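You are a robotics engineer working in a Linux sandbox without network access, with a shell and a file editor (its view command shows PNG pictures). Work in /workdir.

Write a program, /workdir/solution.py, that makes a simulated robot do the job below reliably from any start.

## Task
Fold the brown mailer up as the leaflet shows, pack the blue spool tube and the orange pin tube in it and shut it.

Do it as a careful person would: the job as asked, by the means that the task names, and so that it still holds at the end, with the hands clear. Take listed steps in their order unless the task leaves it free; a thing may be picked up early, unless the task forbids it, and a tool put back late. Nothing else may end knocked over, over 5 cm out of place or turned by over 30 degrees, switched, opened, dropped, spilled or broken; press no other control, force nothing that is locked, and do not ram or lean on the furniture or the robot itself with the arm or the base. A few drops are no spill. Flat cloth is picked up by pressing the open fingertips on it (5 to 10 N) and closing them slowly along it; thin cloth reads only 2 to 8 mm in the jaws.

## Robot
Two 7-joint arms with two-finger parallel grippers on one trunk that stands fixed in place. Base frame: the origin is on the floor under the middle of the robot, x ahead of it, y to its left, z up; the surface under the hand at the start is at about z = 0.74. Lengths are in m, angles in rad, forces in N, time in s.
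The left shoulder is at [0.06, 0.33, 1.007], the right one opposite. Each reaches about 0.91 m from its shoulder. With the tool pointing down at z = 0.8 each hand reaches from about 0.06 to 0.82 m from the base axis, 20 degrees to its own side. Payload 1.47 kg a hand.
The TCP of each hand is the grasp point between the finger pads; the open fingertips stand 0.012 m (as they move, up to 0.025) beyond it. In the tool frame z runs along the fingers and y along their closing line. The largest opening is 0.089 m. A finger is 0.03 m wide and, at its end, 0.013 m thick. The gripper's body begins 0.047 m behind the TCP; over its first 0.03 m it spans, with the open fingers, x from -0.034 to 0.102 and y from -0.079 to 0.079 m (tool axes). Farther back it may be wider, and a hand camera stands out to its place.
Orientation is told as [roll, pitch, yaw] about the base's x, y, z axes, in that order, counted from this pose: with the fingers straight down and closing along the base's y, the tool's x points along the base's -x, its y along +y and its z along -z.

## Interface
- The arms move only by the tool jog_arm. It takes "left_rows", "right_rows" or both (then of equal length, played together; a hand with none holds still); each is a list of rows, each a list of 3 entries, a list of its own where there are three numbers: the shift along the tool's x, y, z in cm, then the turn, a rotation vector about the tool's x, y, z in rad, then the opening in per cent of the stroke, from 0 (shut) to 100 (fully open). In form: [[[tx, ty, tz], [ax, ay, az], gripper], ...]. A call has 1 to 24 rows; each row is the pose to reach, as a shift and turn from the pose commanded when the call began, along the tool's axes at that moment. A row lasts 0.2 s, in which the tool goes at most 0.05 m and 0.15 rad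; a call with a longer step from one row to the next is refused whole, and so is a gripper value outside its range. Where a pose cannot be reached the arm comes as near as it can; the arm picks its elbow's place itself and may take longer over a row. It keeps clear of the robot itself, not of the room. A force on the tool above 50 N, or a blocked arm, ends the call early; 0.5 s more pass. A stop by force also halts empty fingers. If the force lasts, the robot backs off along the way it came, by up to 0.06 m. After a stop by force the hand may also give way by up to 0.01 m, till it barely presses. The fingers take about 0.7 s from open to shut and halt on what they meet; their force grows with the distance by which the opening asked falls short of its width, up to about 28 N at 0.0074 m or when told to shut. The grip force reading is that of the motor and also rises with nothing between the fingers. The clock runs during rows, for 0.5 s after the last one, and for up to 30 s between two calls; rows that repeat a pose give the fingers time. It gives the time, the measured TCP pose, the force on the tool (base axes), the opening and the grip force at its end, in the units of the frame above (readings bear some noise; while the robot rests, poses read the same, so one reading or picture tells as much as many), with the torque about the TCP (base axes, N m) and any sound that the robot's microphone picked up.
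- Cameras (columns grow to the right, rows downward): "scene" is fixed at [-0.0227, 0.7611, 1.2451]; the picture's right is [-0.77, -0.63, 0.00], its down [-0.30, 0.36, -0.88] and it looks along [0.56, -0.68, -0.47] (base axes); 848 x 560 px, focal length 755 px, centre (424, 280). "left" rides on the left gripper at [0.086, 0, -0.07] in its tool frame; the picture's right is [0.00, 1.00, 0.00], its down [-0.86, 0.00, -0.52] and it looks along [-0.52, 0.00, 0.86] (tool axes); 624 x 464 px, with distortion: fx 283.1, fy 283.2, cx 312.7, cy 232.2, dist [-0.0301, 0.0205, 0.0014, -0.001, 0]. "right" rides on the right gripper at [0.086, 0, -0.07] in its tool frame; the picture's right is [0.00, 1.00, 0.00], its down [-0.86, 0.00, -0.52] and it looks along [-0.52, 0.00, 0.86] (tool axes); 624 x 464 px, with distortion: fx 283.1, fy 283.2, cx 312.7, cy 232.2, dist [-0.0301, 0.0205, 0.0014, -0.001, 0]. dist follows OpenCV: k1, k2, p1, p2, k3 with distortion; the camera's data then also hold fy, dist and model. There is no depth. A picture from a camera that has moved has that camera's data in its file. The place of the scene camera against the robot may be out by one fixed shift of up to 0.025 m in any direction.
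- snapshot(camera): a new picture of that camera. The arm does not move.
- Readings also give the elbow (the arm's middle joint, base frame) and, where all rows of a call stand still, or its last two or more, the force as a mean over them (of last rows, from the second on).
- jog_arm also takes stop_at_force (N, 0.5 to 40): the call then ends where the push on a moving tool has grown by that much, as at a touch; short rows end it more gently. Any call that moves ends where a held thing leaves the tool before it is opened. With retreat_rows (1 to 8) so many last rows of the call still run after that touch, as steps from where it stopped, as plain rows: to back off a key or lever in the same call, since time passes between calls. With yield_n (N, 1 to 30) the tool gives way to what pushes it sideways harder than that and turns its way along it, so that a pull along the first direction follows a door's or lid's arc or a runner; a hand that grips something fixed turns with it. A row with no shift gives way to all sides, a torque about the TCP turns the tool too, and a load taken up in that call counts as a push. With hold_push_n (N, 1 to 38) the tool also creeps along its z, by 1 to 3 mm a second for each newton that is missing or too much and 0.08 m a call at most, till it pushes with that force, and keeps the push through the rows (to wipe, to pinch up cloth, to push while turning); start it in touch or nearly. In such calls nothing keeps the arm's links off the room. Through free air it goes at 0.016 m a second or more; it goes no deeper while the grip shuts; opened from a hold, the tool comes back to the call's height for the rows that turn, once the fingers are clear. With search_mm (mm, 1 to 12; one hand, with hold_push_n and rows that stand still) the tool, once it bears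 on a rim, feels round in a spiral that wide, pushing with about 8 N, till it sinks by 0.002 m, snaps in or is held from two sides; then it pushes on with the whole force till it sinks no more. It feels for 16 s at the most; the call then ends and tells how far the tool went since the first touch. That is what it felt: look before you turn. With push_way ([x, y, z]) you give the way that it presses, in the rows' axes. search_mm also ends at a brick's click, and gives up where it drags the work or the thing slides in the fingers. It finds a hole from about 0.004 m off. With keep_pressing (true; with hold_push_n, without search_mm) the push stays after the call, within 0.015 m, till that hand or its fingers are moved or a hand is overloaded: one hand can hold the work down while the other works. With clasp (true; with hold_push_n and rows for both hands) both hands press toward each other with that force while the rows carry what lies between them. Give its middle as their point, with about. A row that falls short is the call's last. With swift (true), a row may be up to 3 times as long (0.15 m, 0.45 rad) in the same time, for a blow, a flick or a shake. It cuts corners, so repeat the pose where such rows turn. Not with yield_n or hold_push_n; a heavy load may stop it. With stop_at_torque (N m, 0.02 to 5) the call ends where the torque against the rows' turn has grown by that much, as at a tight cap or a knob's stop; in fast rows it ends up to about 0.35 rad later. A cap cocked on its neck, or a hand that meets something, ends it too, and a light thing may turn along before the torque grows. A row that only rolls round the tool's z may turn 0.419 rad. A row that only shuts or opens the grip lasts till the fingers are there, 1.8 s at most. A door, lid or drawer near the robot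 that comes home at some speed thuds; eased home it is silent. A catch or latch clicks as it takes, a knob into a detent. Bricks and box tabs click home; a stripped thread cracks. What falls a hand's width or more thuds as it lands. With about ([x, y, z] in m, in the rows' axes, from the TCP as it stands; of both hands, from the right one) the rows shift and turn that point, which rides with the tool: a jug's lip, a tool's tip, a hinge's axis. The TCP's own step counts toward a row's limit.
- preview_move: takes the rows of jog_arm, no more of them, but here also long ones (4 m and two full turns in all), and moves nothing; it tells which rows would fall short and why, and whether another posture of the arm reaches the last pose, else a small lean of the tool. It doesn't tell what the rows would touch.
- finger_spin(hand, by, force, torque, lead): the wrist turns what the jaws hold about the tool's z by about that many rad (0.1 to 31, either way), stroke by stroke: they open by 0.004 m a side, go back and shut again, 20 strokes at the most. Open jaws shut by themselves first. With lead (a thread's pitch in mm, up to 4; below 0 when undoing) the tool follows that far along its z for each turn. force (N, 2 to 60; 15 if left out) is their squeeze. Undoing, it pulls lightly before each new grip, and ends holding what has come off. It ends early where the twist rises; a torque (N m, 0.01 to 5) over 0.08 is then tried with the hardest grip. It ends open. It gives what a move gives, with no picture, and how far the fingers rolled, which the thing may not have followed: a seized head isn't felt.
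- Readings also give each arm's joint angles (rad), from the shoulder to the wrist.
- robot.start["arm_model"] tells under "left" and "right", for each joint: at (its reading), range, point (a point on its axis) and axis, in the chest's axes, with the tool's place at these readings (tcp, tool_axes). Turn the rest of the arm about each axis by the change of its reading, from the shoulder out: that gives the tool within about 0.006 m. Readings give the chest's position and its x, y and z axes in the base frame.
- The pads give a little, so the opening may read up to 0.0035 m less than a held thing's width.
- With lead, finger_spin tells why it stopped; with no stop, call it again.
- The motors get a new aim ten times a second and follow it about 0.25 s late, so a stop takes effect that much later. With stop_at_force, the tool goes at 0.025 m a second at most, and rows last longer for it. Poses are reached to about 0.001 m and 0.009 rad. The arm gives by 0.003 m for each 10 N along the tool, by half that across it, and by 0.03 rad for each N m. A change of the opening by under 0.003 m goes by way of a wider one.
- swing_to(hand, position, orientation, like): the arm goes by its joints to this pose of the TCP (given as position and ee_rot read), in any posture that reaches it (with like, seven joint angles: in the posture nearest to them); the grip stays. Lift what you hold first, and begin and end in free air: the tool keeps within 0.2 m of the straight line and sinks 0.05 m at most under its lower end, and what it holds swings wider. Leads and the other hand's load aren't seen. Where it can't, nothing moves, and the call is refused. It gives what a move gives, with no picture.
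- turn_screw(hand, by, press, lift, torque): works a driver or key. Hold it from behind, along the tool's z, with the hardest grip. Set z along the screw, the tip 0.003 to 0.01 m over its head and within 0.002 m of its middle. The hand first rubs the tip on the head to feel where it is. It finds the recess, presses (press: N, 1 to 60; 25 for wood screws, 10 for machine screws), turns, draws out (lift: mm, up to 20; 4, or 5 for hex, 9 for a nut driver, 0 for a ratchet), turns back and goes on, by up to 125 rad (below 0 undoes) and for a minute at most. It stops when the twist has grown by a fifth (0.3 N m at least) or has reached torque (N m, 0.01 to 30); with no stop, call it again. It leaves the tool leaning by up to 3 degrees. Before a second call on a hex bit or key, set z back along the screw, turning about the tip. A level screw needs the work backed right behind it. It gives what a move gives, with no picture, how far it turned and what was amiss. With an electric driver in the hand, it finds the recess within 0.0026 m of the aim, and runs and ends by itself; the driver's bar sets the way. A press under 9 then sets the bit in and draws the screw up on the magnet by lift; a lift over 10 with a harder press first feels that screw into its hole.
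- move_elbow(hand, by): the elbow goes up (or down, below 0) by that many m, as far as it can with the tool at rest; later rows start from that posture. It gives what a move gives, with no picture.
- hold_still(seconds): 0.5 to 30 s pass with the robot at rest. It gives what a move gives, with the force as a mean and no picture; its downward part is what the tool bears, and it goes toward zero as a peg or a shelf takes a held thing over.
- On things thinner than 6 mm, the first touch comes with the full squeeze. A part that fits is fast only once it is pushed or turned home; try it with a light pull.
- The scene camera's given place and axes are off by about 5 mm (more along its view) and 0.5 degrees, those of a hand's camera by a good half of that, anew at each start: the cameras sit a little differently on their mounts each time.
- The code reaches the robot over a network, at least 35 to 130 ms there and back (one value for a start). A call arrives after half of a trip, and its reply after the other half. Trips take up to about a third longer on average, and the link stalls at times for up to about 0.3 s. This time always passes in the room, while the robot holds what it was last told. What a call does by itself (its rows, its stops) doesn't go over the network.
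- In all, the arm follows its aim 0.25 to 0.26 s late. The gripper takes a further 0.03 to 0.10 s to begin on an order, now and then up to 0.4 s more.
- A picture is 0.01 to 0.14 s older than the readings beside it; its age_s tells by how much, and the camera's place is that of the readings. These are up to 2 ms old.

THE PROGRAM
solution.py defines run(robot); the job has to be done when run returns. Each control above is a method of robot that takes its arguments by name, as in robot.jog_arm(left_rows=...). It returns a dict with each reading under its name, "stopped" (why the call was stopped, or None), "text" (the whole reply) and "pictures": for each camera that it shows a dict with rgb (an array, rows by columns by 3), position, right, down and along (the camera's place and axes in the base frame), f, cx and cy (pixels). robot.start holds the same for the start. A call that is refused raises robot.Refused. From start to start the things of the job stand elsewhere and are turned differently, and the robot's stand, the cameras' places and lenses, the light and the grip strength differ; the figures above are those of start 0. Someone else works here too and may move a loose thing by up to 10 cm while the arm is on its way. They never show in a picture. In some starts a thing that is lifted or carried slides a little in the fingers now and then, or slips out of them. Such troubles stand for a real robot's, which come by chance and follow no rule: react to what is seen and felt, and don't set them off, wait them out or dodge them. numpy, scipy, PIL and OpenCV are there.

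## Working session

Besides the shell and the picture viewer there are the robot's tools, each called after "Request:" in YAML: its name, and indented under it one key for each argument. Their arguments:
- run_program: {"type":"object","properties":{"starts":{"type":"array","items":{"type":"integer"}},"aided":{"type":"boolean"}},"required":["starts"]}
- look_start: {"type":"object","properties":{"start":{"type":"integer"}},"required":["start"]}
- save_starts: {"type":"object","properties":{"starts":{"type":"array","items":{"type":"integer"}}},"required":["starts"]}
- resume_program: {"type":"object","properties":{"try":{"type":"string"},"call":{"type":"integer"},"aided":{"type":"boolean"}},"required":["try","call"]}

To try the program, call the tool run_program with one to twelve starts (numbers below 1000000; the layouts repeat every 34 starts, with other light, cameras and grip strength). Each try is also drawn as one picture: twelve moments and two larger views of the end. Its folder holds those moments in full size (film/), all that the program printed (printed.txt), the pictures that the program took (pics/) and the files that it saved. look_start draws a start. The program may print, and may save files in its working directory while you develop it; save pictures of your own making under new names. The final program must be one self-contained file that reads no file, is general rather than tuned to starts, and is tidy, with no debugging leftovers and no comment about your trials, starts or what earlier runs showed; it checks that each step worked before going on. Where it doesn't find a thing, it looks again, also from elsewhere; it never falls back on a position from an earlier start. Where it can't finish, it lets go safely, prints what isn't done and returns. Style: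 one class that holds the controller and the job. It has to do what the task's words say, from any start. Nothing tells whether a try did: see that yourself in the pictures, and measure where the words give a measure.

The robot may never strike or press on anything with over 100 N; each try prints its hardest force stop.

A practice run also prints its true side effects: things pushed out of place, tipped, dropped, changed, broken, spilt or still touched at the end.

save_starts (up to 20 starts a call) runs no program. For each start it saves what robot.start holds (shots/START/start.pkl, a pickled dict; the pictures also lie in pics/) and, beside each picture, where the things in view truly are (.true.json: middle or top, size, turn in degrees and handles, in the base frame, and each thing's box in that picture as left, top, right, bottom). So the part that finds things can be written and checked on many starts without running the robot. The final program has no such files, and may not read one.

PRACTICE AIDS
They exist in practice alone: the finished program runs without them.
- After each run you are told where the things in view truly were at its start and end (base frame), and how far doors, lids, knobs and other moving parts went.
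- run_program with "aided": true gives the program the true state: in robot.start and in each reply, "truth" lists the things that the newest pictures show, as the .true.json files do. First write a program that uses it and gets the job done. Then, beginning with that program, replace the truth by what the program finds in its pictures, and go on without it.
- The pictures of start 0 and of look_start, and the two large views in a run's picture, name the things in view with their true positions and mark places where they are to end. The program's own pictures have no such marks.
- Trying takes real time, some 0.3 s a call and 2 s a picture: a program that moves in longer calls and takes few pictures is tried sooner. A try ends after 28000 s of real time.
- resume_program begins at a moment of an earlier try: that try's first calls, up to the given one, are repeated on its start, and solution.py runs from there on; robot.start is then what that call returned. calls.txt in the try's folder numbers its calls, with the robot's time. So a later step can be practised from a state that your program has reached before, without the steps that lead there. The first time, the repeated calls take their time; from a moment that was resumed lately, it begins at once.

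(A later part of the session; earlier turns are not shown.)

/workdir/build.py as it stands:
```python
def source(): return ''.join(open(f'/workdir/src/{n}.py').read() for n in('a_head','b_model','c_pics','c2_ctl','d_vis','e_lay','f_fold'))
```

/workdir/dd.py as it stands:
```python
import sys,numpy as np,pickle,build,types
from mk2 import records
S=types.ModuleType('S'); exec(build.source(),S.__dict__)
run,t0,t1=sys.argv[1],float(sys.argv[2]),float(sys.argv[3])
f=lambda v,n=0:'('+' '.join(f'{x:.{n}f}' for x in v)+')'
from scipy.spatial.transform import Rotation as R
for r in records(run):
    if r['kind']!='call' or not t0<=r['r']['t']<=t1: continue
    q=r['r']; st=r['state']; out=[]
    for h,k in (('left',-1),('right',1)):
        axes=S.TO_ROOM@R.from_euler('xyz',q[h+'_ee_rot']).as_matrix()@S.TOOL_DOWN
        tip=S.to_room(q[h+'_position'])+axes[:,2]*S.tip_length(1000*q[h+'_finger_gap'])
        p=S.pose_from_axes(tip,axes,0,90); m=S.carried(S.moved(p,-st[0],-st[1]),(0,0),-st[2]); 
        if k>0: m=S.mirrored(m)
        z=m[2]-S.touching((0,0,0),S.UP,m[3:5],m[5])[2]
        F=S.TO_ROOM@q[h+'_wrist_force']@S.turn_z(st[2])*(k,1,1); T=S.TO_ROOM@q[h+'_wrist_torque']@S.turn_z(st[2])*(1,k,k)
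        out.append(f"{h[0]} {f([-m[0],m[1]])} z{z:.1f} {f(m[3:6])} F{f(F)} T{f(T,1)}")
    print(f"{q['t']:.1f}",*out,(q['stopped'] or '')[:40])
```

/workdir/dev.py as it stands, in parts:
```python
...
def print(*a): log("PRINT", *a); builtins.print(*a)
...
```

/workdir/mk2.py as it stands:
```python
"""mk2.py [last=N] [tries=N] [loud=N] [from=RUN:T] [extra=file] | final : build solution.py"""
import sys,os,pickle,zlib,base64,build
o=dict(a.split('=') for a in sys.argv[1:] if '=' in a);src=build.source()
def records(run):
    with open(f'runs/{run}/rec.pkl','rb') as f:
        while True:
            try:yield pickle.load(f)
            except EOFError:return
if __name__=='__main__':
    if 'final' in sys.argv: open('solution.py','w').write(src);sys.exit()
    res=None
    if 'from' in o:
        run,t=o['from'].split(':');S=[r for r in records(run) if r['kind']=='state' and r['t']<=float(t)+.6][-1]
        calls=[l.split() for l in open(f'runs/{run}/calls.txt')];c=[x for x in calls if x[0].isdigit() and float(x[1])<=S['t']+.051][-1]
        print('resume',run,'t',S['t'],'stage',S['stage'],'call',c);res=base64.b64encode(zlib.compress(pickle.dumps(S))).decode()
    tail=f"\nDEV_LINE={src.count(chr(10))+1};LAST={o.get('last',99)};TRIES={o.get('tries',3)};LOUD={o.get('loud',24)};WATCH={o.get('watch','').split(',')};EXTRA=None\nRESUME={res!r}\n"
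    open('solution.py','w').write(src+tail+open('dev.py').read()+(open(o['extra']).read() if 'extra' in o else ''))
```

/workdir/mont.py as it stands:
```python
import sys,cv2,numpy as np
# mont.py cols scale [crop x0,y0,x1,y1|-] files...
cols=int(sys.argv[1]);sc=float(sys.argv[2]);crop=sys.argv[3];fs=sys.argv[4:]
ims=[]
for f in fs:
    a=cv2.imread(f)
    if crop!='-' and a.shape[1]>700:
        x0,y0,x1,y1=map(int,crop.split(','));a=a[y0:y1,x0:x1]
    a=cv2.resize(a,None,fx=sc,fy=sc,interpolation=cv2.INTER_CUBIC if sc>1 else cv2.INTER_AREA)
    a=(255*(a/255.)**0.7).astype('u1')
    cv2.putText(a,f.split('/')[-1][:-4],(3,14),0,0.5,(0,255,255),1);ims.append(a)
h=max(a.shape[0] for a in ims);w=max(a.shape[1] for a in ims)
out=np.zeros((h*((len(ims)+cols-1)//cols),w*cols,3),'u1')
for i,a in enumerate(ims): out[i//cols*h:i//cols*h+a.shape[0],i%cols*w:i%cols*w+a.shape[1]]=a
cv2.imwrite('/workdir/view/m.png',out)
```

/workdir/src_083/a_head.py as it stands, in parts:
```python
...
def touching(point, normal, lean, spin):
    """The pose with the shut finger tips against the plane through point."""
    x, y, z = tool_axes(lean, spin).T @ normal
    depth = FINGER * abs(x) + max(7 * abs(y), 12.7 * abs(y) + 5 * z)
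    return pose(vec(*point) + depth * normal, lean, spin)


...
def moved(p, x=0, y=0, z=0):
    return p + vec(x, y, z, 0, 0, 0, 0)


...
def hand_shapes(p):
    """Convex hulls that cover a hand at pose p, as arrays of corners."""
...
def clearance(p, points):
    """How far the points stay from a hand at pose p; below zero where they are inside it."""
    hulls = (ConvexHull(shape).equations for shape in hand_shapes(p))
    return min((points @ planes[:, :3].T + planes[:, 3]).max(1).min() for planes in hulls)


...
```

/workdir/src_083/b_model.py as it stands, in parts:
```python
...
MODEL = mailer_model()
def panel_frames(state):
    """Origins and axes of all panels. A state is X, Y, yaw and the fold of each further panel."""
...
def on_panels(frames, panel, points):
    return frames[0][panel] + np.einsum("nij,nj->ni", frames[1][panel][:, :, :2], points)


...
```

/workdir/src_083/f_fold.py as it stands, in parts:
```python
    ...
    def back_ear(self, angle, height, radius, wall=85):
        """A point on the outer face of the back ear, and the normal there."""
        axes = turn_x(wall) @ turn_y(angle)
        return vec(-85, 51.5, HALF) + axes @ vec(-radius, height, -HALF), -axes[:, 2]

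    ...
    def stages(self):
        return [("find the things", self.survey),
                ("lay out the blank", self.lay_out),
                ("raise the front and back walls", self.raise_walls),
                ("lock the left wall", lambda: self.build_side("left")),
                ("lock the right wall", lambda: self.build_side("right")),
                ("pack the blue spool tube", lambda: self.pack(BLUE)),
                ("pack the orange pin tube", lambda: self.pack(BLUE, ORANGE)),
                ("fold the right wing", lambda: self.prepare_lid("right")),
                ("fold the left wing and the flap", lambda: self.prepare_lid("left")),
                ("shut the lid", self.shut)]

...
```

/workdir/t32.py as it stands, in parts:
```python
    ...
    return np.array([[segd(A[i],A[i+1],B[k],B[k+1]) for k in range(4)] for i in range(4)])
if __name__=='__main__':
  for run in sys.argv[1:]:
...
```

```bash
cd /workdir && sed -n '/== 3/,/== 5/p' runs/084_start318/log.txt | cut -c1-170; python3 dd.py 084_start318 583 604 | cut -c1-200; ls runs/084_start318/pics | grep png | sed -n '60,100p' | tr '\n' ' '
```

```text
== 3 lock the left wall t=236 real=364
> hold_front l 236
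  track 253 (-39.9 417.3 1.0) err(0.1 1.3 0.0) sh0.97 bw=86 lid=5 lbe=-15 rbe=-16
  track 257 (-40.4 445.9 -0.1) err(0.6 0.9 -0.1) sh0.98 bw=86 lid=5 lbe=-15? rbe=-15
> crease_back_ear l 257
  track 281 (-40.5 447.0 0.0) err(0.5 1.0 0.0) sh0.98 lid=5 lbe=59 rbe=-15
> press_back_ear l 281
  track 301 (-40.3 447.3 0.1) err(-0.3 1.3 0.1) sh0.98 bw=76 lid=6 lbe=83? rbe=-15
> square_back l 301
  track 313 (-40.5 447.2 0.1) err(0.5 1.2 0.1) sh0.98 lid=5 lbe=86 rbe=-15
> square_back l 313
  track 321 (-40.4 447.1 0.1) err(0.6 1.1 0.1) sh0.98 bw=84 lid=5 lbe=86 rbe=-15
> fold_front_ear l 321
  track 342 (-40.3 447.0 0.1) err(0.7 1.0 0.1) sh0.98 bw=84 lid=5 lbe=86 rbe=-15
> lift_side l 342
  track 361 (-39.8 445.3 0.2) err(0.2 1.3 0.2) sh0.73 bw=83 lid=5 lbe=87? lo=46? rbe=-15
> square_back l 361
  track 373 (-39.8 445.7 0.1) err(0.2 0.7 0.1) sh0.97 lid=5 lbe=87? lo=46? rbe=-15
> square_back l 373
  track 381 (-40.0 445.8 0.2) err(0.0 0.8 0.2) sh0.97 bw=84 lid=5 lbe=87? lo=46? rbe=-15
> roll_side l 381
  SETBACK injected
  track 406 (-40.4 445.8 0.1) err(-0.4 0.8 0.1) sh0.66 bw=85 lid=5 lbe=87? lo=51? lt=51 li=43 rbe=-15
> roll_side l 406
   427 lock_side:1595 lF(-3 -5 16) g9.5 rF(0 2 6) g3.2  heard: click
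  track 436 (-39.9 446.1 -0.1) err(0.1 1.1 -0.1) sh0.60 bw=85 lid=5 lt=105/94 li=81/86 rbe=-16
  track 447 (-39.2 444.5 -0.1) err(-0.2 1.5 -0.1) sh0.98 bw=85? lid=4 lt=94 li=92/86 rbe=-15
== 4 lock the right wall t=447 real=793
> hold_front r 447
  track 460 (-39.1 446.5 -0.3) err(-1.1 0.5 -0.3) sh0.97 bw=86 lid=4 lt=94 li=92/86 rbe=-14
> crease_back_ear r 460
  track 483 (-39.0 447.3 -0.3) err(-1.0 1.3 -0.3) sh0.96 lid=4 lt=94 li=91/86 rbe=49/67
> press_back_ear r 483
  track 504 (-39.7 447.7 -0.3) err(-0.7 0.7 -0.3) sh0.80 bw=84 lt=94 li=91/87 rbe=84/87 rw=-0/59
> square_back r 504
  track 516 (-39.4 447.5 -0.3) err(-1.4 0.5 -0.3) sh0.82 bw=85 lt=94 li=91/87 rbe=84/87 rw=0/59
> square_back r 516
  track 525 (-39.2 447.5 -0.3) err(-1.2 0.5 -0.3) sh0.82 bw=85 lt=94 li=91/87 rbe=85 rw=-0/59
> fold_front_ear r 525
  track 545 (-38.3 447.2 -0.3) err(-0.3 1.2 -0.3) sh0.85 bw=84 lt=95/92 li=92/88 rbe=85 rw=-0/59
> lift_side r 545
  track 564 (-39.9 445.7 -0.1) err(0.1 0.7 -0.1) sh0.77 bw=84 lo=87 lt=95/92 li=92/88 rfe=89/92 rbe=83? rw=-0/64 ro=47
> square_back r 564
  track 576 (-40.0 445.7 -0.1) err(-0.0 0.7 -0.1) sh0.87 bw=84 lo=86/90 lt=95/92 li=92/88 rfe=89/92 rbe=81? rw=-0/64 ro=47
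> square_back r 576
  track 585 (-40.0 445.4 0.0) err(0.0 0.4 0.0) sh0.87 bw=84 lo=82/90 lt=95/92 li=91/88 rfe=89/92 rbe=80? rw=-0/64 ro=47
> roll_side r 585
  SETBACK injected
  track 603 (-39.5 445.9 -0.3) err(-0.5 0.9 -0.3) sh0.61 bw=84 lo=82/90 lt=96/90 rbe=80? rw=-0/73 ro=92/84 rt=90/67 ri=90/17
  track 608 (-20.9 489.1 -0.2) err(-0.9 0.1 -0.2) sh0.73 bw=83 lo=82/90 lt=96/90 rw=-0/68 ro=91/83 rt=90/67 ri=90/17
  track 619 (-19.5 489.2 -0.0) err(0.5 1.2 -0.0) sh0.82 bw=83? lt=97/90 rw=0/68 ro=88/83 rt=90/67 ri=90/17
== 5 pack the blue spool tube t=619 real=1129
583.9 l (44 -53) z11.6 (-12 -0 180) F(-0 -0 5) T(-0.0 -0.2 -0.0) r (200 -1) z126.3 (-15 -0 0) F(1 -0 0) T(-0.0 -0.0 0.0) 
584.9 l (44 -53) z11.6 (-12 -0 180) F(-1 1 6) T(-0.0 -0.2 0.0) r (165 -0) z135.2 (-20 -0 0) F(-1 0 -0) T(0.0 0.0 0.0) 
587.5 l (44 -52) z11.6 (-12 -0 180) F(-0 1 5) T(0.0 -0.1 -0.0) r (222 -13) z137.2 (-0 -0 -52) F(-1 0 0) T(0.0 0.0 0.0) 
588.8 l (44 -52) z11.6 (-12 -0 180) F(-0 -0 5) T(0.0 -0.2 -0.0) r (222 -15) z69.7 (-0 -0 -52) F(-1 -0 1) T(-0.0 0.0 -0.0) 
591.4 l (44 -52) z11.6 (-12 -0 180) F(0 -1 6) T(-0.0 -0.1 -0.0) r (122 -10) z108.3 (-0 -0 -62) F(-0 0 -1) T(0.0 -0.0 0.0) 
595.5 l (44 -52) z11.5 (-12 -0 180) F(-1 1 3) T(0.0 -0.2 -0.0) r (72 -8) z65.4 (-0 0 -82) F(-0 -0 1) T(-0.0 0.0 0.0) 
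597.9 l (45 -49) z11.5 (-12 -1 181) F(2 5 2) T(0.1 -0.5 -0.7) r (65 -7) z37.8 (-0 -2 270) F(4 -11 21) T(1.0 -0.3 -0.1) 
600.2 l (43 -52) z11.3 (-12 -0 180) F(3 -2 8) T(0.1 0.4 0.0) r (68 -9) z97.7 (0 -0 270) F(-1 -0 1) T(0.0 0.0 0.0) 
601.2 l (43 -52) z11.3 (-12 -0 180) F(0 1 6) T(0.0 0.0 0.0) r (68 -9) z150.6 (0 -0 270) F(0 -0 -0) T(-0.0 0.0 0.0) 
603.1 l (43 -52) z11.3 (-12 -0 180) F(-1 1 5) T(0.1 -0.2 0.0) r (165 -0) z135.3 (-20 0 0) F(0 0 -0) T(-0.0 0.0 0.0) 
258_left.png 259_scene.png 263_left.png 264_right.png 265_scene.png 271_right.png 272_scene.png 279_right.png 280_scene.png 287_right.png 288_scene.png 294_right.png 295_scene.png 301_right.png 302_scene.png 309_right.png 310_scene.png 318_right.png 319_scene.png 325_right.png 326_scene.png 332_right.png 333_scene.png 342_right.png 343_scene.png 347_right.png 348_scene.png 353_left.png 354_right.png 355_scene.png 358_left.png 360_left.png 365_right.png 366_scene.png 375_left.png 376_right.png 377_scene.png 379_left.png 380_right.png 395_left.png 396_right.png 
```

```bash
cd /workdir && python3 dd.py 084_start318 460 506 | cut -c1-200; echo; python3 dd.py 084_start318 281 302 | cut -c1-200; python3 mont.py 2 1 - runs/084_start318/pics/279_right.png runs/084_start318/pics/287_right.png runs/084_start318/pics/280_scene.png runs/084_start318/pics/288_scene.png
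```

```text
465.1 l (43 -52) z12.3 (-12 -0 180) F(2 -2 12) T(-0.1 0.4 0.1) r (230 20) z127.3 (-10 -0 170) F(-1 0 -0) T(-0.0 -0.0 -0.0) 
467.8 l (43 -52) z12.3 (-12 -0 180) F(0 -1 8) T(-0.0 -0.4 -0.0) r (112 89) z4.9 (-36 24 186) F(-1 -1 -1) T(-0.0 -0.0 0.0) 
473.2 l (43 -52) z12.2 (-12 -0 180) F(-0 -0 9) T(-0.0 -0.0 -0.1) r (80 15) z19.3 (-43 -17 180) F(1 -1 -1) T(-0.0 -0.0 -0.0) 
475.1 l (43 -52) z12.2 (-12 -0 180) F(0 -1 10) T(-0.0 0.1 -0.1) r (80 15) z19.3 (-43 -17 180) F(1 0 -0) T(0.0 -0.0 -0.0) 
478.3 l (43 -52) z12.2 (-12 -0 180) F(1 -1 9) T(-0.1 0.4 0.1) r (200 -11) z124.1 (-5 -0 180) F(1 -1 -0) T(-0.0 0.0 0.0) 
483.0 l (43 -52) z12.2 (-12 -0 180) F(1 -2 11) T(-0.0 0.4 0.1) r (165 -0) z134.8 (-20 -0 0) F(1 1 0) T(0.0 -0.0 0.0) 
488.2 l (43 -52) z12.2 (-12 -0 180) F(-1 1 7) T(0.0 -0.2 0.1) r (170 -11) z106.7 (0 -10 -75) F(0 0 0) T(0.0 0.0 -0.0) 
490.0 l (43 -52) z12.1 (-12 -0 180) F(-0 0 7) T(-0.0 -0.2 0.0) r (151 37) z9.3 (1 -26 -75) F(-0 0 0) T(0.0 -0.0 0.0) 
494.1 l (46 -51) z12.2 (-12 -1 181) F(4 0 8) T(0.0 -0.2 -0.5) r (65 27) z10.0 (1 -21 -75) F(3 -2 -1) T(0.0 0.1 -0.0) 
499.7 l (46 -51) z12.2 (-12 -1 181) F(5 0 9) T(0.0 -0.2 -0.4) r (65 27) z10.1 (1 -21 -75) F(3 -1 -1) T(0.0 0.1 -0.1) 
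502.2 l (44 -52) z11.9 (-12 -1 180) F(3 0 9) T(-0.0 -0.3 0.1) r (172 -16) z112.4 (-5 -10 -60) F(0 0 -0) T(-0.0 0.0 -0.0) 
503.7 l (44 -52) z11.9 (-12 -1 180) F(0 1 7) T(0.0 -0.3 -0.0) r (165 0) z135.7 (-20 0 0) F(0 -0 -0) T(-0.0 0.0 0.0) 

285.6 l (170 -10) z107.0 (0 -10 -75) F(-0 0 -0) T(-0.0 0.0 -0.0) r (43 -52) z13.0 (-12 -0 180) F(-1 -0 6) T(0.0 -0.2 -0.0) 
287.4 l (150 34) z11.8 (1 -26 -75) F(-1 0 1) T(0.0 -0.0 -0.0) r (43 -52) z13.0 (-12 -0 180) F(-1 -1 8) T(-0.0 -0.1 -0.0) 
291.5 l (66 26) z11.6 (1 -21 -75) F(-0 -1 1) T(0.0 -0.0 -0.0) r (44 -52) z12.9 (-12 -0 180) F(0 -1 7) T(0.0 0.3 -0.1) 
297.1 l (66 26) z11.6 (1 -21 -75) F(0 -1 0) T(-0.0 -0.0 -0.0) r (44 -52) z12.8 (-12 -0 180) F(1 -1 9) T(-0.0 0.3 -0.1) 
299.7 l (169 -14) z113.6 (-5 -10 -60) F(-0 -1 -1) T(-0.0 0.0 0.0) r (43 -52) z12.8 (-12 -0 180) F(-0 1 7) T(0.0 -0.3 0.1) 
301.4 l (166 0) z134.6 (-20 0 -0) F(1 1 0) T(-0.0 0.0 0.0) r (43 -52) z12.9 (-12 -0 180) F(1 -1 8) T(-0.0 0.4 0.1) 
```

View /workdir/view/m.png

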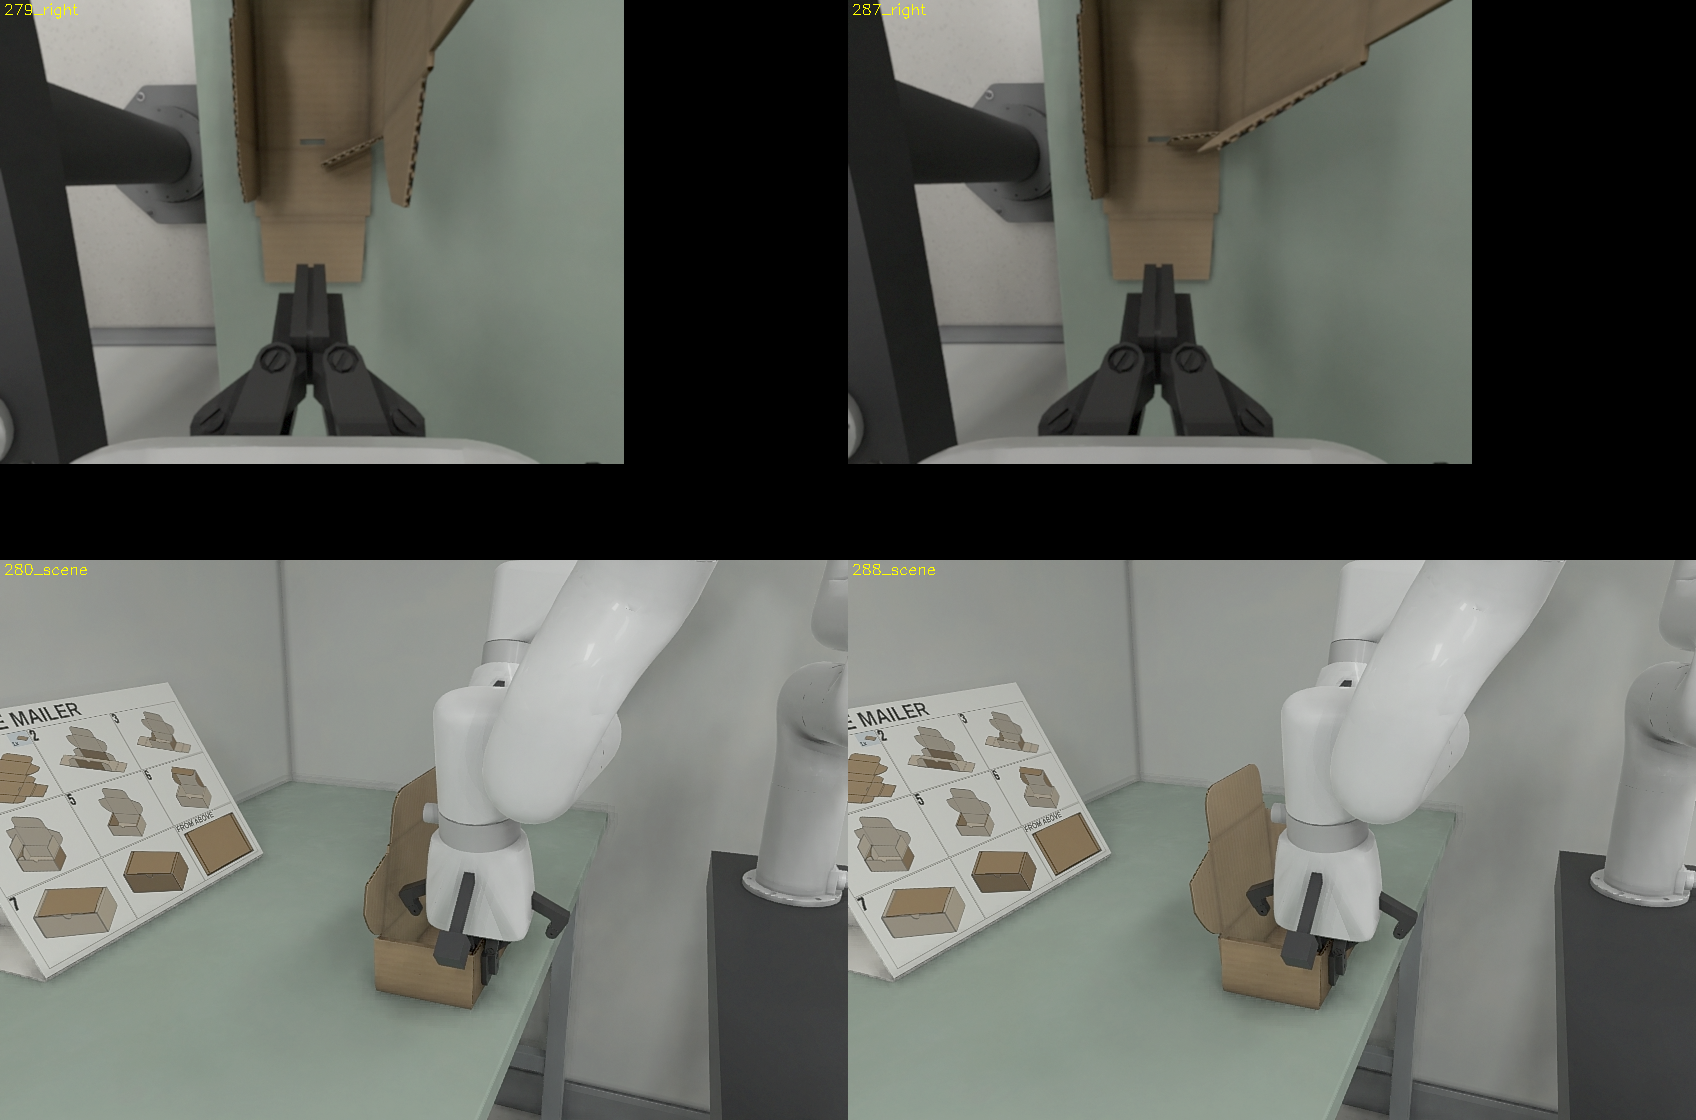

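```bash
cd /workdir && python3 - <<'E'
from mk2 import records
import numpy as np
np.set_printoptions(precision=2,suppress=True,linewidth=200)
for r in records('084_start318'):
    if r['kind']=='call' and (278<r['r']['t']<302 or 477<r['r']['t']<505):
        q=r['r'];h=r['side'];print(round(q['t'],1),r['name'],r['at'],np.array(q[h+'_joint angles']),q['stopped'] or '')
E
cat src/b_model.py | sed -n '1,400p' | grep -n "^def \|^class \|^[A-Z_]* =" ; grep -n "^def \|^[A-Z_, ]* =" src/a_head.py src/c_pics.py; ls *.py | tr '\n' ' '; grep -l "rw=\|lw=" runs/0[78]*/log.txt | wc -l; for f in runs/0[78]*/log.txt; do sed -n '/== 3/,/== 5/p' $f | grep -m1 -H --label=$f "rw=\|lw=" | cut -c1-200; done
```

```text
280.6 swing_to look:845 [ 0.22 -0.16 -0.07  2.44  0.44  0.86 -1.72] 
285.6 swing_to press_back_ear:1481 [ 0.31 -0.22  0.02  2.62 -0.1   0.58 -2.47] 
287.4 jog_arm press_back_ear:1482 [-0.08  0.19  0.3   2.52 -1.56  0.16 -1.15] 
291.5 jog_arm press_back_ear:1483 [ 0.02  0.27  0.45  2.43 -1.13  0.31 -1.37] 
297.1 hold_still press_back_ear:1484 [ 0.02  0.27  0.45  2.43 -1.13  0.31 -1.37] 
299.7 jog_arm press_back_ear:1485 [ 0.19 -0.27  0.12  2.65  0.12  0.56 -2.4 ] 
301.4 swing_to look:845 [ 0.1  -0.15  0.03  2.44  0.47  0.87 -1.75] 
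478.3 jog_arm crease_back_ear:1472 [ 0.19 -0.12  0.19  2.41  0.14  0.81  1.86] 
483.0 swing_to look:845 [ 0.37 -0.11 -0.03  2.41  0.48  0.77 -1.55] 
488.2 swing_to press_back_ear:1481 [ 0.45 -0.11  0.07  2.51 -0.15  0.6  -2.24] 
490.0 jog_arm press_back_ear:1482 [ 0.45  0.25 -0.02  2.43 -1.31  0.21 -1.17] 
494.1 jog_arm press_back_ear:1483 [ 0.48  0.35  0.18  2.27 -0.91  0.37 -1.4 ] 
499.7 hold_still press_back_ear:1484 [ 0.48  0.35  0.18  2.27 -0.91  0.37 -1.4 ] 
502.2 jog_arm press_back_ear:1485 [ 0.42 -0.17  0.07  2.57  0.01  0.55 -2.13] 
503.7 swing_to look:845 [ 0.35 -0.1  -0.01  2.4   0.47  0.78 -1.55] 
4:def both_halves(*half):
8:def mailer_panels():
30:def mailer_model():
56:MODEL = mailer_model()
59:def panel_frames(state):
69:def on_panels(frames, panel, points):
73:def first_card(frames, eye, points):
src/a_head.py:18:HANDS = ("left", "right")
src/a_head.py:19:CAMERAS = HANDS + ("scene",)
src/a_head.py:20:TO_ROOM = np.array([[0.0, -1, 0], [1, 0, 0], [0, 0, 1]])
src/a_head.py:21:TOOL_DOWN = np.diag([-1.0, 1, -1])
src/a_head.py:22:TABLE = np.array([0, 0, 0.74])
src/a_head.py:23:UP = np.array([0.0, 0, 1])
src/a_head.py:24:OPEN = 88.8
src/a_head.py:25:FINGER = 14.2
src/a_head.py:26:HALF = 1.5
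src/a_head.py:27:LID_HINGE = np.array([26, 51.5, 60.6])
src/a_head.py:28:MOUNT_SLACK = np.array([[3, 3, 3, 0.3, 0.3, 0.3]] * 2 + [[12, 12, 12, 0.5, 0.5, 0.5]])
src/a_head.py:29:CELL = 5
src/a_head.py:30:GRID = np.stack(np.meshgrid(np.arange(-850, 850, CELL), np.arange(200, 1050, CELL), [0.0]), -1)[:, :, 0]
src/a_head.py:31:TABLE_TINT = (-0.29, -0.19)
src/a_head.py:33:TUBE_WIDTH = 26
src/a_head.py:34:BLUE = SimpleNamespace(name="blue spool tube", length=110, hand="left", hue=-1, least=(0.85, 0.85))
src/a_head.py:35:ORANGE = SimpleNamespace(name="orange pin tube", length=82, hand="right", hue=1, least=(0.52, 0.27))
src/a_head.py:37:SHOULDERS = {"left": np.array([0.06, 0.33, 1.007]), "right": np.array([0.06, -0.33, 1.007])}
src/a_head.py:38:LINKS = np.array([[0, 0, 0], [0, 0, 0], [0, 0, 0.293], [0.0525, 0, 0], [-0.0775, 0, 0.3425],
src/a_head.py:40:FLANGE = 0.1498
src/a_head.py:41:JOINT_LOW = np.array([-3.054, -2.024, -3.054, -0.052, -3.054, -1.658, -3.054])
src/a_head.py:42:JOINT_HIGH = np.array([3.054, 2.059, 3.054, 3.159, 3.054, 3.106, 3.054])
src/a_head.py:53:def vec(*values):
src/a_head.py:57:def sin(angle):
src/a_head.py:61:def cos(angle):
src/a_head.py:65:def bearing(v):
src/a_head.py:69:def wrap(angle, period=360):
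src/a_head.py:73:def turn_x(angle):
src/a_head.py:78:def turn_y(angle):
src/a_head.py:83:def turn_z(angle):
src/a_head.py:88:def turn(rotation_vector):
src/a_head.py:92:def to_room(point):
src/a_head.py:96:def corners(xs, ys, zs):
src/a_head.py:102:def tip_length(gap):
src/a_head.py:107:def tool_axes(lean, spin):
src/a_head.py:111:def pose(point, lean=(0, 0), spin=0, gap=0, contact=(0, 0, 0)):
src/a_head.py:116:def pose_from_axes(tip, axes, gap, near_spin):
src/a_head.py:124:def touching(point, normal, lean, spin):
src/a_head.py:131:def tcp(p):
src/a_head.py:136:def moved(p, x=0, y=0, z=0):
src/a_head.py:140:def raised(p, z):
src/a_head.py:144:def opened(p, gap):
src/a_head.py:148:def carried(p, origin, yaw):
src/a_head.py:154:def mirrored(p):
src/a_head.py:158:def mirrored_in_y(p):
src/a_head.py:162:def hook(hinge, length, angle, depth, bite=0, x=35, lean=27):
src/a_head.py:173:def shoulder(hand):
src/a_head.py:177:def reaching_lean(hand, point):
src/a_head.py:184:def hand_shapes(p):
src/a_head.py:199:def clearance(p, points):
src/a_head.py:207:def forward(hand, joints):
src/a_head.py:219:def posture(hand, p):
src/c_pics.py:4:def project(view, points):
src/c_pics.py:11:def shadow(view, shape):
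src/c_pics.py:22:def sample(image, pixels):
src/c_pics.py:29:def ramp(values, low, high):
src/c_pics.py:33:def tints(rgb):
src/c_pics.py:39:def warmth(rgb):
src/c_pics.py:45:def card_tint(rgb):
src/c_pics.py:55:def match_edges(view, frames, reach):
src/c_pics.py:111:def edge_slopes(view, frames, match):
src/c_pics.py:125:def tube_points(tube, place):
src/c_pics.py:132:def tube_blobs(view, tube):
src/c_pics.py:147:def fit_tube(tube, blobs, frames, perched):
src/c_pics.py:186:def footprint(*outlines):
src/c_pics.py:194:def mailer_footprint(state):
src/c_pics.py:200:def grown(cells, x, y):
src/c_pics.py:204:def cells_showing(views, red, yellow):
build.py calls.py core0.py core1.py dd.py dev.py dry.py dry2.py e1.py e10.py e13.py e14.py e15.py e16.py e2.py e3.py e4.py e5.py e6.py e7.py e8.py e9.py e90.py ed.py final_079.py geo.py j.py kin.py mk.py mk2.py mont.py opt.py rect.py rp.py solution.py sq.py steps.py steps_v1.py t1.py t10.py t11.py t12.py t13.py t14.py t15.py t16.py t17.py t18.py t19.py t2.py t20.py t21.py t22.py t23.py t24.py t25.py t26.py t27.py t28.py t29.py t3.py t30.py t31.py t32.py t33.py t34.py t35.py t36.py t37.py t38.py t39.py t4.py t40.py t41.py t42.py t43.py t5.py t6.py t7.py t8.py t9.py tr.py vt.py x1.py x10.py x11.py x12.py x13.py x14.py x15.py x2.py x3.py x4.py x5.py x6.py x7.py x8.py x9.py 39
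runs/084_start318/log.txt:  track 504 (-39.7 447.7 -0.3) err(-0.7 0.7 -0.3) sh0.80 bw=84 lt=94 li=91/87 rbe=84/87 rw=-0/59
```

```bash
cd /workdir && sed -n '100,206p' src/a_head.py; sed -n 1,72p src/b_model.py; for f in runs/08[134]*/log.txt runs/07[09]*/log.txt; do grep -A1 "> crease_back_ear" $f | grep track | sed 's/.*sh0\.[0-9]*//' | tr '\n' '|' ; echo; done | cut -c1-150 | head -50
```

```text
# Hand poses

def tip_length(gap):
    """How far the finger tips stand beyond the TCP at this opening."""
    return 55 * np.sqrt(1 - ((gap / 2 - 8.94) / 55) ** 2) - 30.04


def tool_axes(lean, spin):
    return turn((-lean[1], lean[0], 0)) @ turn_z(spin - 180) @ TOOL_DOWN


def pose(point, lean=(0, 0), spin=0, gap=0, contact=(0, 0, 0)):
    """The pose that brings contact (in tool axes, from between the finger tips) to point."""
    return np.r_[vec(*point) - tool_axes(lean, spin) @ vec(*contact), lean, spin, gap]


def pose_from_axes(tip, axes, gap, near_spin):
    back = -axes[:, 2]
    off = max(np.hypot(back[0], back[1]), 1e-9)
    lean = back[:2] / off * bearing((back[2], off))
    spin = bearing(turn((lean[1], -lean[0], 0)) @ axes[:, 0])
    return np.r_[tip, lean, near_spin + wrap(spin - near_spin), gap]


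def touching(point, normal, lean, spin):
    """The pose with the shut finger tips against the plane through point."""
    x, y, z = tool_axes(lean, spin).T @ normal
    depth = FINGER * abs(x) + max(7 * abs(y), 12.7 * abs(y) + 5 * z)
    return pose(vec(*point) + depth * normal, lean, spin)


def tcp(p):
    axes = tool_axes(p[3:5], p[5])
    return p[:3] - axes[:, 2] * tip_length(p[6]), axes


def moved(p, x=0, y=0, z=0):
    return p + vec(x, y, z, 0, 0, 0, 0)


def raised(p, z):
    return moved(p, z=z)


def opened(p, gap):
    return np.r_[p[:6], gap]


def carried(p, origin, yaw):
    """The pose p of a frame that lies at origin and is turned by yaw."""
    axes = turn_z(yaw)
    return np.r_[np.r_[origin, 0] + axes @ p[:3], axes[:2, :2] @ p[3:5], p[5] + yaw, p[6]]


def mirrored(p):
    return vec(-p[0], p[1], p[2], -p[3], p[4], 180 - p[5], p[6])


def mirrored_in_y(p):
    return vec(p[0], -p[1], p[2], p[3], -p[4], 360 - p[5], p[6])


def hook(hinge, length, angle, depth, bite=0, x=35, lean=27):
    """The narrow side of the fingers under the end of a panel that points at the robot.

    The panel is hinged at y = hinge and stands at angle; the finger tips reach depth past its end.
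    """
    axes = turn_x(-angle)
    end = vec(x, hinge, HALF) + axes @ vec(0, bite - length, -HALF)
    way = vec(0, -sin(lean), cos(lean)) if angle < 90 - lean else -axes[:, 1]
    return pose(end - depth * way, (0, -lean), 270, contact=(-FINGER, 0, 0))


def shoulder(hand):
    return to_room(SHOULDERS[hand])[:2]


def reaching_lean(hand, point):
    """Upright where the arm reaches so, else leaning toward its shoulder."""
    way = shoulder(hand) - point[:2]
    distance = np.linalg.norm(way)
    return way / distance * np.clip((distance - 680) / 4.2, 0, 35)


def hand_shapes(p):
    """Convex hulls that cover a hand at pose p, as arrays of corners."""
    place, axes = tcp(p)
    half, tip = p[6] / 2, tip_length(p[6])
    shapes = [corners((-36, 36), (-54, 54), (-47, -150)), corners((-60, -30), (-24, 24), (-78, -127)),
              corners((36, 106), (-16, 16), (-72, -128))]
    for side in (vec(1, 1, 1), vec(1, -1, 1)):
        shapes.append(corners((-15, 15), (half, half + 13), (tip, tip - 38)) * side)
        shapes.append(np.r_[corners((-15, 15), (half + 2, half + 13), (tip - 14,)),
                            corners((-15, 15), (half + 2, half + 36), (tip - 62,)),
                            corners((-15, 15), (14, 50), (-60,))] * side)
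        shapes.append(corners((-8, 8), (50, 88), (-47, -95)) * side)
    return [shape @ axes.T + place for shape in shapes]


def clearance(p, points):
    """How far the points stay from a hand at pose p; below zero where they are inside it."""
    hulls = (ConvexHull(shape).equations for shape in hand_shapes(p))
    return min((points @ planes[:, :3].T + planes[:, 3]).max(1).min() for planes in hulls)


# Arm kinematics, in the robot's own base frame (m, rad)


# The mailer: panels of card, each hinged to its parent along its own x axis

def both_halves(*half):
    return list(half) + [(-x, y) for x, y in half[::-1]]


def mailer_panels():
    """name: (parent, middle of the hinge on the parent, bearing of the hinge, outline)."""
    ear = [(3.3, 0), (3.3, 46), (6, 47.9), (40.5, 47.9), (54.6, 23), (56.4, 0)]
    wing = [(1.5, 0), (3, 8.5), (13.5, 25), (32, 41.7), (45, 49.8), (75.5, 49.8), (93, 0)]
    panels = {
        "floor": (None, (0, 0), 0, both_halves((88.3, -51.5), (88.3, 51.5))),
        "front": ("floor", (0, -51.5), 180, both_halves((85, 0), (85, 58.4), (11, 58.4), (8, 52), (3, 48.4))),
        "back": ("floor", (0, 51.5), 0, both_halves((85, 0), (85, 59.1))),
        "lid": ("back", (0, 59.1), 0, both_halves((77, 0), (77, 99.4))),
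        "flap": ("lid", (0, 99.4), 0, both_halves((71.8, 0), (71.6, 33), (66, 45.3), (55, 52.6))),
    }
    for side, k in (("left", -1), ("right", 1)):
        for name, parent, x, outline in (("front ear", "front", -85 * k, ear),
                                         ("back ear", "back", 85 * k, ear), ("wing", "lid", 77 * k, wing)):
            sign = -np.sign(x)
            panels[f"{side} {name}"] = (parent, (x, 0), 90 * sign, [(a * sign, b) for a, b in outline])
        panels[f"{side} outer"] = ("floor", (88.3 * k, 0), -90 * k, both_halves((52.8, 0), (52.8, 59)))
        panels[f"{side} top"] = (f"{side} outer", (0, 59), 0, both_halves((48.6, 0), (48.6, 6.7)))
        panels[f"{side} inner"] = (f"{side} top", (0, 6.7), 0, both_halves((48.4, 0), (45.6, 57.6), (10, 57.6), (7, 60.2)))
    return panels


def mailer_model():
    """The panels as masks, with points along their edges and over their faces."""
    panels = mailer_panels()
    names = list(panels)
    masks = np.zeros((len(names), 400, 400), np.uint8)
    carries = np.eye(len(names), dtype=bool)
    edges, faces = [], []
    for index, (parent, _, _, outline) in enumerate(panels.values()):
        outline = np.array(outline, np.float32)
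        if cv2.contourArea(outline, True) < 0:
            outline = outline[::-1]
        cv2.fillPoly(masks[index], [np.round((outline + (100, 80)) * 32).astype(np.int32)], 1, shift=4)
        if parent:
            carries[index] |= carries[names.index(parent)]
        for a, b in zip(outline, np.roll(outline, -1, 0)):
            length = np.linalg.norm(b - a)
            count = round(length / 6)
            edges += [(index, *(a + (b - a) * (i + 0.5) / count), *((b - a) / length)) for i in range(count)]
        faces += [(index, x, y) for x in range(-77, 78, 22) for y in range(-35, 100, 22)
                  if cv2.pointPolygonTest(outline, (x, y), True) > 4]
    edges, faces = np.array(edges), np.array(faces)
    return SimpleNamespace(panels=panels, names=names, masks=masks, carries=carries,
                           edge_panel=edges[:, 0].astype(int), edge=edges[:, 1:3], edge_way=edges[:, 3:],
                           face_panel=faces[:, 0].astype(int), face=faces[:, 1:])


MODEL = mailer_model()


def panel_frames(state):
    """Origins and axes of all panels. A state is X, Y, yaw and the fold of each further panel."""
    origins, axes = [vec(state[0], state[1], HALF)], [turn_z(state[2])]
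    for (parent, hinge, way, _), fold in zip(list(MODEL.panels.values())[1:], state[3:]):
        index = MODEL.names.index(parent)
        origins.append(origins[index] + axes[index][:, :2] @ hinge)
        axes.append(axes[index] @ turn_z(way) @ turn_x(fold))
    return np.array(origins), np.array(axes)


def on_panels(frames, panel, points):
    return frames[0][panel] + np.einsum("nij,nj->ni", frames[1][panel][:, :, :2], points)


 bw=81 lbe=62 rbe=-15| li=91/85 rbe=59/64|
 bw=83 lbe=61 rbe=-13| lo=82/90 lt=94 li=92/85 rbe=58/64|
 bw=87 lbe=61 rbe=-16| lo=83/90 lt=94/91 rbe=58/64|
 lbe=61 rbe=-16| lo=82/90 lt=94 li=92/86 rbe=58/64|
 bw=84 lbe=62 rbe=-16| lt=94 li=92/88 rbe=60/66|
 bw=85 lbe=60 rbe=-15| li=90/86 rbe=60/66|
 lid=4 lbe=57 rbe=-16| lid=3 lo=86/90 lt=91/94 li=90/85 rbe=59/65|
 bw=87 lbe=61 rbe=-16| lo=81/90 lt=94 li=92/85 rbe=58/67|
 bw=85 lbe=59 rbe=-15| lt=93 li=92/87 rbe=62|
 bw=84 lid=4 lbe=62 rbe=-14| lid=4 lo=83/90 lt=94 li=91/87 rbe=56/65|
 bw=86 lbe=63 rbe=-15| lo=81/90 lt=95/91 li=92/88 rbe=62/64|
 bw=83 lbe=64/61 rbe=-13| lt=94 li=91/85 rbe=59/65|
 lbe=61 rbe=-16|
 lbe=61 rbe=-14|
 lbe=61 rbe=-15|
 lbe=63 rbe=-15|
 lbe=58 rbe=-17|
 bw=84 lbe=63 rbe=-16|
 lid=5 lbe=59 rbe=-15| lid=4 lt=94 li=91/86 rbe=49/67|
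 bw=85 lid=5 lbe=62 rbe=-16| lid=5 lo=87 lt=93/88 li=93 rbe=63|
 lbe=61 rbe=-15| lt=94 li=92/85 rbe=63/66|
 bw=86 lbe=59 rbe=-15| lt=92/86 rbe=65/68|
 bw=83 lid=3 lbe=63 rbe=-16| lt=94/91 li=92/88 rbe=59/66|
 lbe=63 rbe=-15| lt=91/94 li=90/86 rbe=61|
 bw=87 lbe=63 rbe=-15| rbe=58/65|
 bw=82 lid=4 lbe=63 rbe=-15| lid=4 lt=93 li=93/86 rbe=73/64|
 bw=86 lbe=60 rbe=-15| lo=87/90 rbe=58/64|
 bw=84 lbe=61 rbe=-16| lt=93 li=92/86 rbe=61/67|
 bw=87 lbe=62 rbe=-16| bw=93 lt=93 li=92/86 rbe=59/67|
 bw=83 lbe=68 rbe=-13| lt=93/89 rbe=67|
 lid=5 lbe=60 rbe=-15| lid=5 lt=93 li=92/86 rbe=63|
 bw=87 lbe=60? rbe=-15| li=90/87 rbe=59/65|
 fw=89/92 lid=3 lbe=66 rbe=-15| lid=4 lo=83/90 lt=94 li=92/86 rbe=61/66|
 bw=82 lbe=64 rbe=-16| lt=94 li=91/87 rbe=66|
 lid=4 lbe=59 rbe=-14| lid=4 lt=93 li=93/85 rbe=59/65|
 fw=89/94 bw=90/87 lid=3 lbe=66 rbe=-14| bw=93 lid=3 lt=94 li=92/86 rbe=66|
 bw=85 lbe=70 rbe=-17| bw=93 li=90/86 rbe=65|
 bw=85 lbe=67/70 rbe=-16| lt=95 li=93/86 rbe=64/68|
 bw=87 lbe=63 rbe=-15| lt=94 li=91/86 rbe=57/65|
 bw=85 lid=5 lbe=64 rbe=-16| lid=5 lt=93 li=92/85 rbe=63|
 bw=86 lbe=63 rbe=-14| lo=81/90 lt=94 li=91/85 rbe=64|
 lbe=59 rbe=-15| lo=82/90 lt=94 li=91/86 rbe=54/67|
 lbe=64 rbe=-15| lt=94/90 li=93/89 rbe=59/65|
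 lbe=61 rbe=-16| li=90/86 rbe=59/66|
 bw=86 lbe=60 rbe=-14| lt=94 li=92/86 rbe=56/64|
```

```bash
cd /workdir && cat > w1.py <<'E'
import numpy as np,build,types
S=types.ModuleType('S'); exec(build.source(),S.__dict__)
from scipy.spatial import ConvexHull
np.set_printoptions(precision=0,suppress=True,linewidth=200)
J=S.MailerJob
def wingpts(bw,lid,w=0,names=('left wing',)):
    st=np.zeros(len(S.MODEL.names)+2)
    for n,a in (('back',bw),('lid',lid),('left wing',w),('front',88)): st[S.MODEL.names.index(n)+2]=a
    fr=S.panel_frames(st); out=[]
    for n in names:
        i=S.MODEL.names.index(n); m=S.MODEL.masks[i]; yy,xx=np.nonzero(m[::4,::4]); p=np.c_[xx*2-100,yy*2-80]
        out.append(S.on_panels(fr,np.full(len(p),i),p.astype(float)))
    return np.vstack(out)
def report(p,P):
    o=[]
    for k,sh in enumerate(S.hand_shapes(p)):
        pl=ConvexHull(sh).equations; d=(P@pl[:,:3].T+pl[:,3]).max(1)
        if d.min()<6: o.append(f"s{k}:{d.min():.0f}@{P[d.argmin()]} ymax{sh[:,1].max():.0f}")
    return ' '.join(o)
def push(angle,lean=(-26,-21),spin=-75):
    return S.touching(*J.back_ear(None,angle,13,27),(1,np.interp(angle,(60,120),lean)),spin)
if __name__=='__main__':
  P=wingpts(90,4)
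  for start in (53,64):
    b=S.moved(push(start),-33,-6,2); print('start',start)
    way=[S.moved(b,-5,-25,60),S.moved(b,-2.5,-12,30),b,(b+push(start))/2]+[push(a) for a in (start,start+8,75,90,110,130,158)]
    for p in way: print(p[:3],report(p,P))
    for k,sh in enumerate(S.hand_shapes(b)): print(k,sh[sh[:,1].argmax()],end=' ')
    print()
E
python3 w1.py
```

```text
start 53
[-156.   13.   77.] 
[-154.   26.   47.] s0:6@[-107.   47.  130.] ymax39
[-151.   38.   17.] s0:-1@[-109.   49.  102.] ymax51
[-135.   41.   16.] s0:-3@[-93.  49. 102.] ymax54 s1:-2@[-125.   46.  134.] ymax54
[-118.   44.   15.] s0:-5@[-77.  49. 102.] ymax57 s1:-7@[-113.   46.  138.] ymax57 s7:6@[-89.  51.  67.] ymax54
[-116.   39.   16.] s0:-2@[-77.  49. 101.] ymax52 s1:-3@[-111.   46.  136.] ymax52
[-111.   32.   16.] s0:4@[-77.  49.  99.] ymax46 s1:-0@[-103.   46.  136.] ymax47
[-102.   26.   17.] s1:2@[-93.  46. 136.] ymax44
[-89.  23.  17.] s1:2@[-79.  46. 134.] ymax44
[-80.  21.  17.] s1:3@[-77.  46. 134.] ymax45
[-66.  27.  17.] s1:1@[-77.  46. 132.] ymax50
0 [-107.   51.  102.] 1 [-142.   51.  137.] 2 [-125.  -32.   90.] 3 [-155.   51.   24.] 4 [-157.   44.   36.] 5 [-200.    2.   80.] 6 [-142.   54.   25.] 7 [-142.   48.   37.] 8 [-67.  34.  93.] 
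start 64
[-154.    7.   78.] 
[-151.   20.   48.] 
[-149.   32.   18.] s0:3@[-103.   49.  102.] ymax45
[-132.   35.   17.] s0:1@[-87.  49. 101.] ymax48 s1:-1@[-123.   46.  136.] ymax48
[-116.   38.   16.] s0:-0@[-77.  49. 101.] ymax51 s1:-3@[-109.   46.  136.] ymax51
[-113.   33.   16.] s0:3@[-77.  49.  99.] ymax48 s1:-1@[-105.   46.  136.] ymax48
[-111.   32.   16.] s0:4@[-77.  49.  99.] ymax46 s1:-0@[-103.   46.  136.] ymax47
[-102.   26.   17.] s1:2@[-93.  46. 136.] ymax44
[-89.  23.  17.] s1:2@[-79.  46. 134.] ymax44
[-80.  21.  17.] s1:3@[-77.  46. 134.] ymax45
[-66.  27.  17.] s1:1@[-77.  46. 132.] ymax50
0 [-104.   45.  102.] 1 [-139.   45.  138.] 2 [-122.  -38.   91.] 3 [-152.   45.   24.] 4 [-154.   38.   37.] 5 [-198.   -4.   81.] 6 [-140.   48.   25.] 7 [-140.   42.   38.] 8 [-64.  29.  94.] 
```

```bash
cd /workdir && cat > w2.py <<'E'
from w1 import *
P=wingpts(92,4); Q=wingpts(90,0,0,('left front ear','front'))
for lean,dy,lo in (((-26,-21),-6,53),((-26,-21),-6,64),((-29,-21),-14,62),((-29,-21),-14,70),((-30,-21),-16,62)):
    print('lean',lean,'dy',dy,'start',lo)
    p0=push(lo,lean); b=S.moved(p0,-33,dy,2); top=S.moved(b,-5,-25-6-dy,60)
    way=[top,(top+b)/2,b,.75*b+.25*p0,(b+p0)/2,.25*b+.75*p0]+[push(a,lean) for a in (lo,lo+8,90,110)]
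    for p in way: print('  ',p[:3],report(p,P),' | front',round(S.clearance(p,Q)))
E
python3 w2.py; for f in runs/08[134]*/log.txt runs/07[09]*/log.txt; do echo -n "$(grep -c '> roll_side' $f)/$(grep -c 'side.*click' $f) "; done
```

```text
lean (-26, -21) dy -6 start 53
   [-156.   13.   77.]   | front 56
   [-154.   25.   47.] s0:3@[-107.   42.  130.] ymax38  | front 39
   [-151.   38.   17.] s0:-3@[-109.   45.  104.] ymax51  | front 21
   [-143.   39.   17.] s0:-4@[-103.   45.  104.] ymax52 s1:3@[-127.   42.  130.] ymax52  | front 18
   [-135.   41.   16.] s0:-5@[-95.  45. 102.] ymax54 s1:-4@[-127.   42.  134.] ymax54  | front 15
   [-126.   42.   16.] s0:-6@[-87.  45. 102.] ymax55 s1:-6@[-121.   41.  136.] ymax55 s7:6@[-95.  48.  71.] ymax52  | front 14
   [-118.   44.   15.] s0:-7@[-79.  45. 102.] ymax57 s1:-9@[-115.   41.  138.] ymax57 s7:5@[-89.  49.  69.] ymax54  | front 13
   [-116.   39.   16.] s0:-4@[-77.  45. 102.] ymax52 s1:-7@[-113.   41.  138.] ymax52  | front 15
   [-102.   26.   17.] s1:-1@[-95.  41. 136.] ymax44  | front 16
   [-89.  23.  17.] s1:-1@[-81.  41. 136.] ymax44  | front 13
lean (-26, -21) dy -6 start 64
   [-154.    7.   78.]   | front 57
   [-151.   19.   48.]   | front 34
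   [-149.   32.   18.] s0:0@[-105.   45.  102.] ymax45  | front 23
   [-140.   33.   17.] s0:-1@[-97.  45. 102.] ymax46 s1:2@[-127.   42.  134.] ymax47  | front 22
   [-132.   35.   17.] s0:-2@[-89.  45. 102.] ymax48 s1:-2@[-125.   41.  136.] ymax48  | front 19
   [-124.   36.   16.] s0:-2@[-83.  45. 102.] ymax49 s1:-5@[-119.   41.  138.] ymax50  | front 18
   [-116.   38.   16.] s0:-3@[-77.  45. 102.] ymax51 s1:-6@[-111.   41.  138.] ymax51  | front 17
   [-113.   33.   16.] s0:0@[-77.  45. 100.] ymax48 s1:-4@[-107.   41.  138.] ymax48  | front 19
   [-102.   26.   17.] s1:-1@[-95.  41. 136.] ymax44  | front 16
   [-89.  23.  17.] s1:-1@[-81.  41. 136.] ymax44  | front 13
lean (-29, -21) dy -14 start 62
   [-154.    8.   78.]   | front 56
   [-152.   16.   48.]   | front 30
   [-149.   25.   18.]   | front 22
   [-141.   28.   17.] s0:6@[-93.  45. 100.] ymax37 s1:6@[-127.   42.  134.] ymax35  | front 21
   [-133.   32.   17.] s0:4@[-87.  45. 100.] ymax40 s1:2@[-123.   41.  136.] ymax39  | front 17
   [-124.   35.   16.] s0:2@[-79.  45. 100.] ymax44 s1:-0@[-115.   41.  136.] ymax42  | front 15
   [-116.   39.   16.] s0:-0@[-77.  45. 100.] ymax47 s1:-2@[-109.   41.  138.] ymax46  | front 13
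   [-113.   34.   16.] s0:2@[-77.  45. 100.] ymax45 s1:-1@[-105.   41.  136.] ymax44  | front 16
   [-102.   26.   17.] s1:1@[-93.  41. 136.] ymax41  | front 15
   [-89.  23.  17.] s1:-1@[-81.  41. 136.] ymax43  | front 12
lean (-29, -21) dy -14 start 70
   [-151.    3.   78.]   | front 54
   [-149.   12.   48.]   | front 31
   [-146.   20.   18.]   | front 19
   [-138.   24.   18.] s1:5@[-125.   41.  136.] ymax33  | front 20
   [-130.   27.   17.] s0:5@[-83.  45. 100.] ymax38 s1:3@[-119.   41.  136.] ymax37  | front 20
   [-122.   31.   17.] s0:3@[-77.  45. 100.] ymax41 s1:1@[-113.   41.  136.] ymax40  | front 18
   [-113.   34.   16.] s0:2@[-77.  45. 100.] ymax45 s1:-1@[-105.   41.  136.] ymax44  | front 16
   [-110.   30.   16.] s0:4@[-77.  45.  98.] ymax42 s1:0@[-101.   41.  136.] ymax42  | front 19
   [-102.   26.   17.] s1:1@[-93.  41. 136.] ymax41  | front 15
   [-89.  23.  17.] s1:-1@[-81.  41. 136.] ymax43  | front 12
lean (-30, -21) dy -16 start 62
   [-154.    8.   78.]   | front 55
   [-152.   15.   48.]   | front 30
   [-149.   23.   18.]   | front 20
   [-141.   27.   17.]   | front 21
   [-133.   31.   17.] s0:5@[-85.  45. 100.] ymax38 s1:4@[-121.   41.  136.] ymax36  | front 17
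   [-124.   35.   16.] s0:3@[-79.  45. 100.] ymax42 s1:1@[-115.   41.  136.] ymax40  | front 14
   [-116.   39.   16.] s0:0@[-77.  45. 100.] ymax46 s1:-1@[-109.   41.  136.] ymax44  | front 12
   [-113.   34.   16.] s0:3@[-77.  45. 100.] ymax43 s1:-0@[-105.   41.  136.] ymax42  | front 15
   [-102.   26.   17.] s1:1@[-93.  41. 136.] ymax40  | front 14
   [-89.  23.  17.] s1:-1@[-81.  41. 136.] ymax43  | front 12
2/2 2/2 4/1 2/2 2/2 2/2 2/2 2/2 2/2 2/2 2/2 2/2 1/1 1/1 1/1 1/1 1/1 1/1 3/1 5/1 5/1 5/1 5/1 5/1 5/1 5/1 5/1 2/2 2/2 2/2 2/2 2/2 2/2 2/2 2/2 2/2 2/2 2/2 2/2 2/2 2/2 2/2 2/2 2/2 2/2 
```

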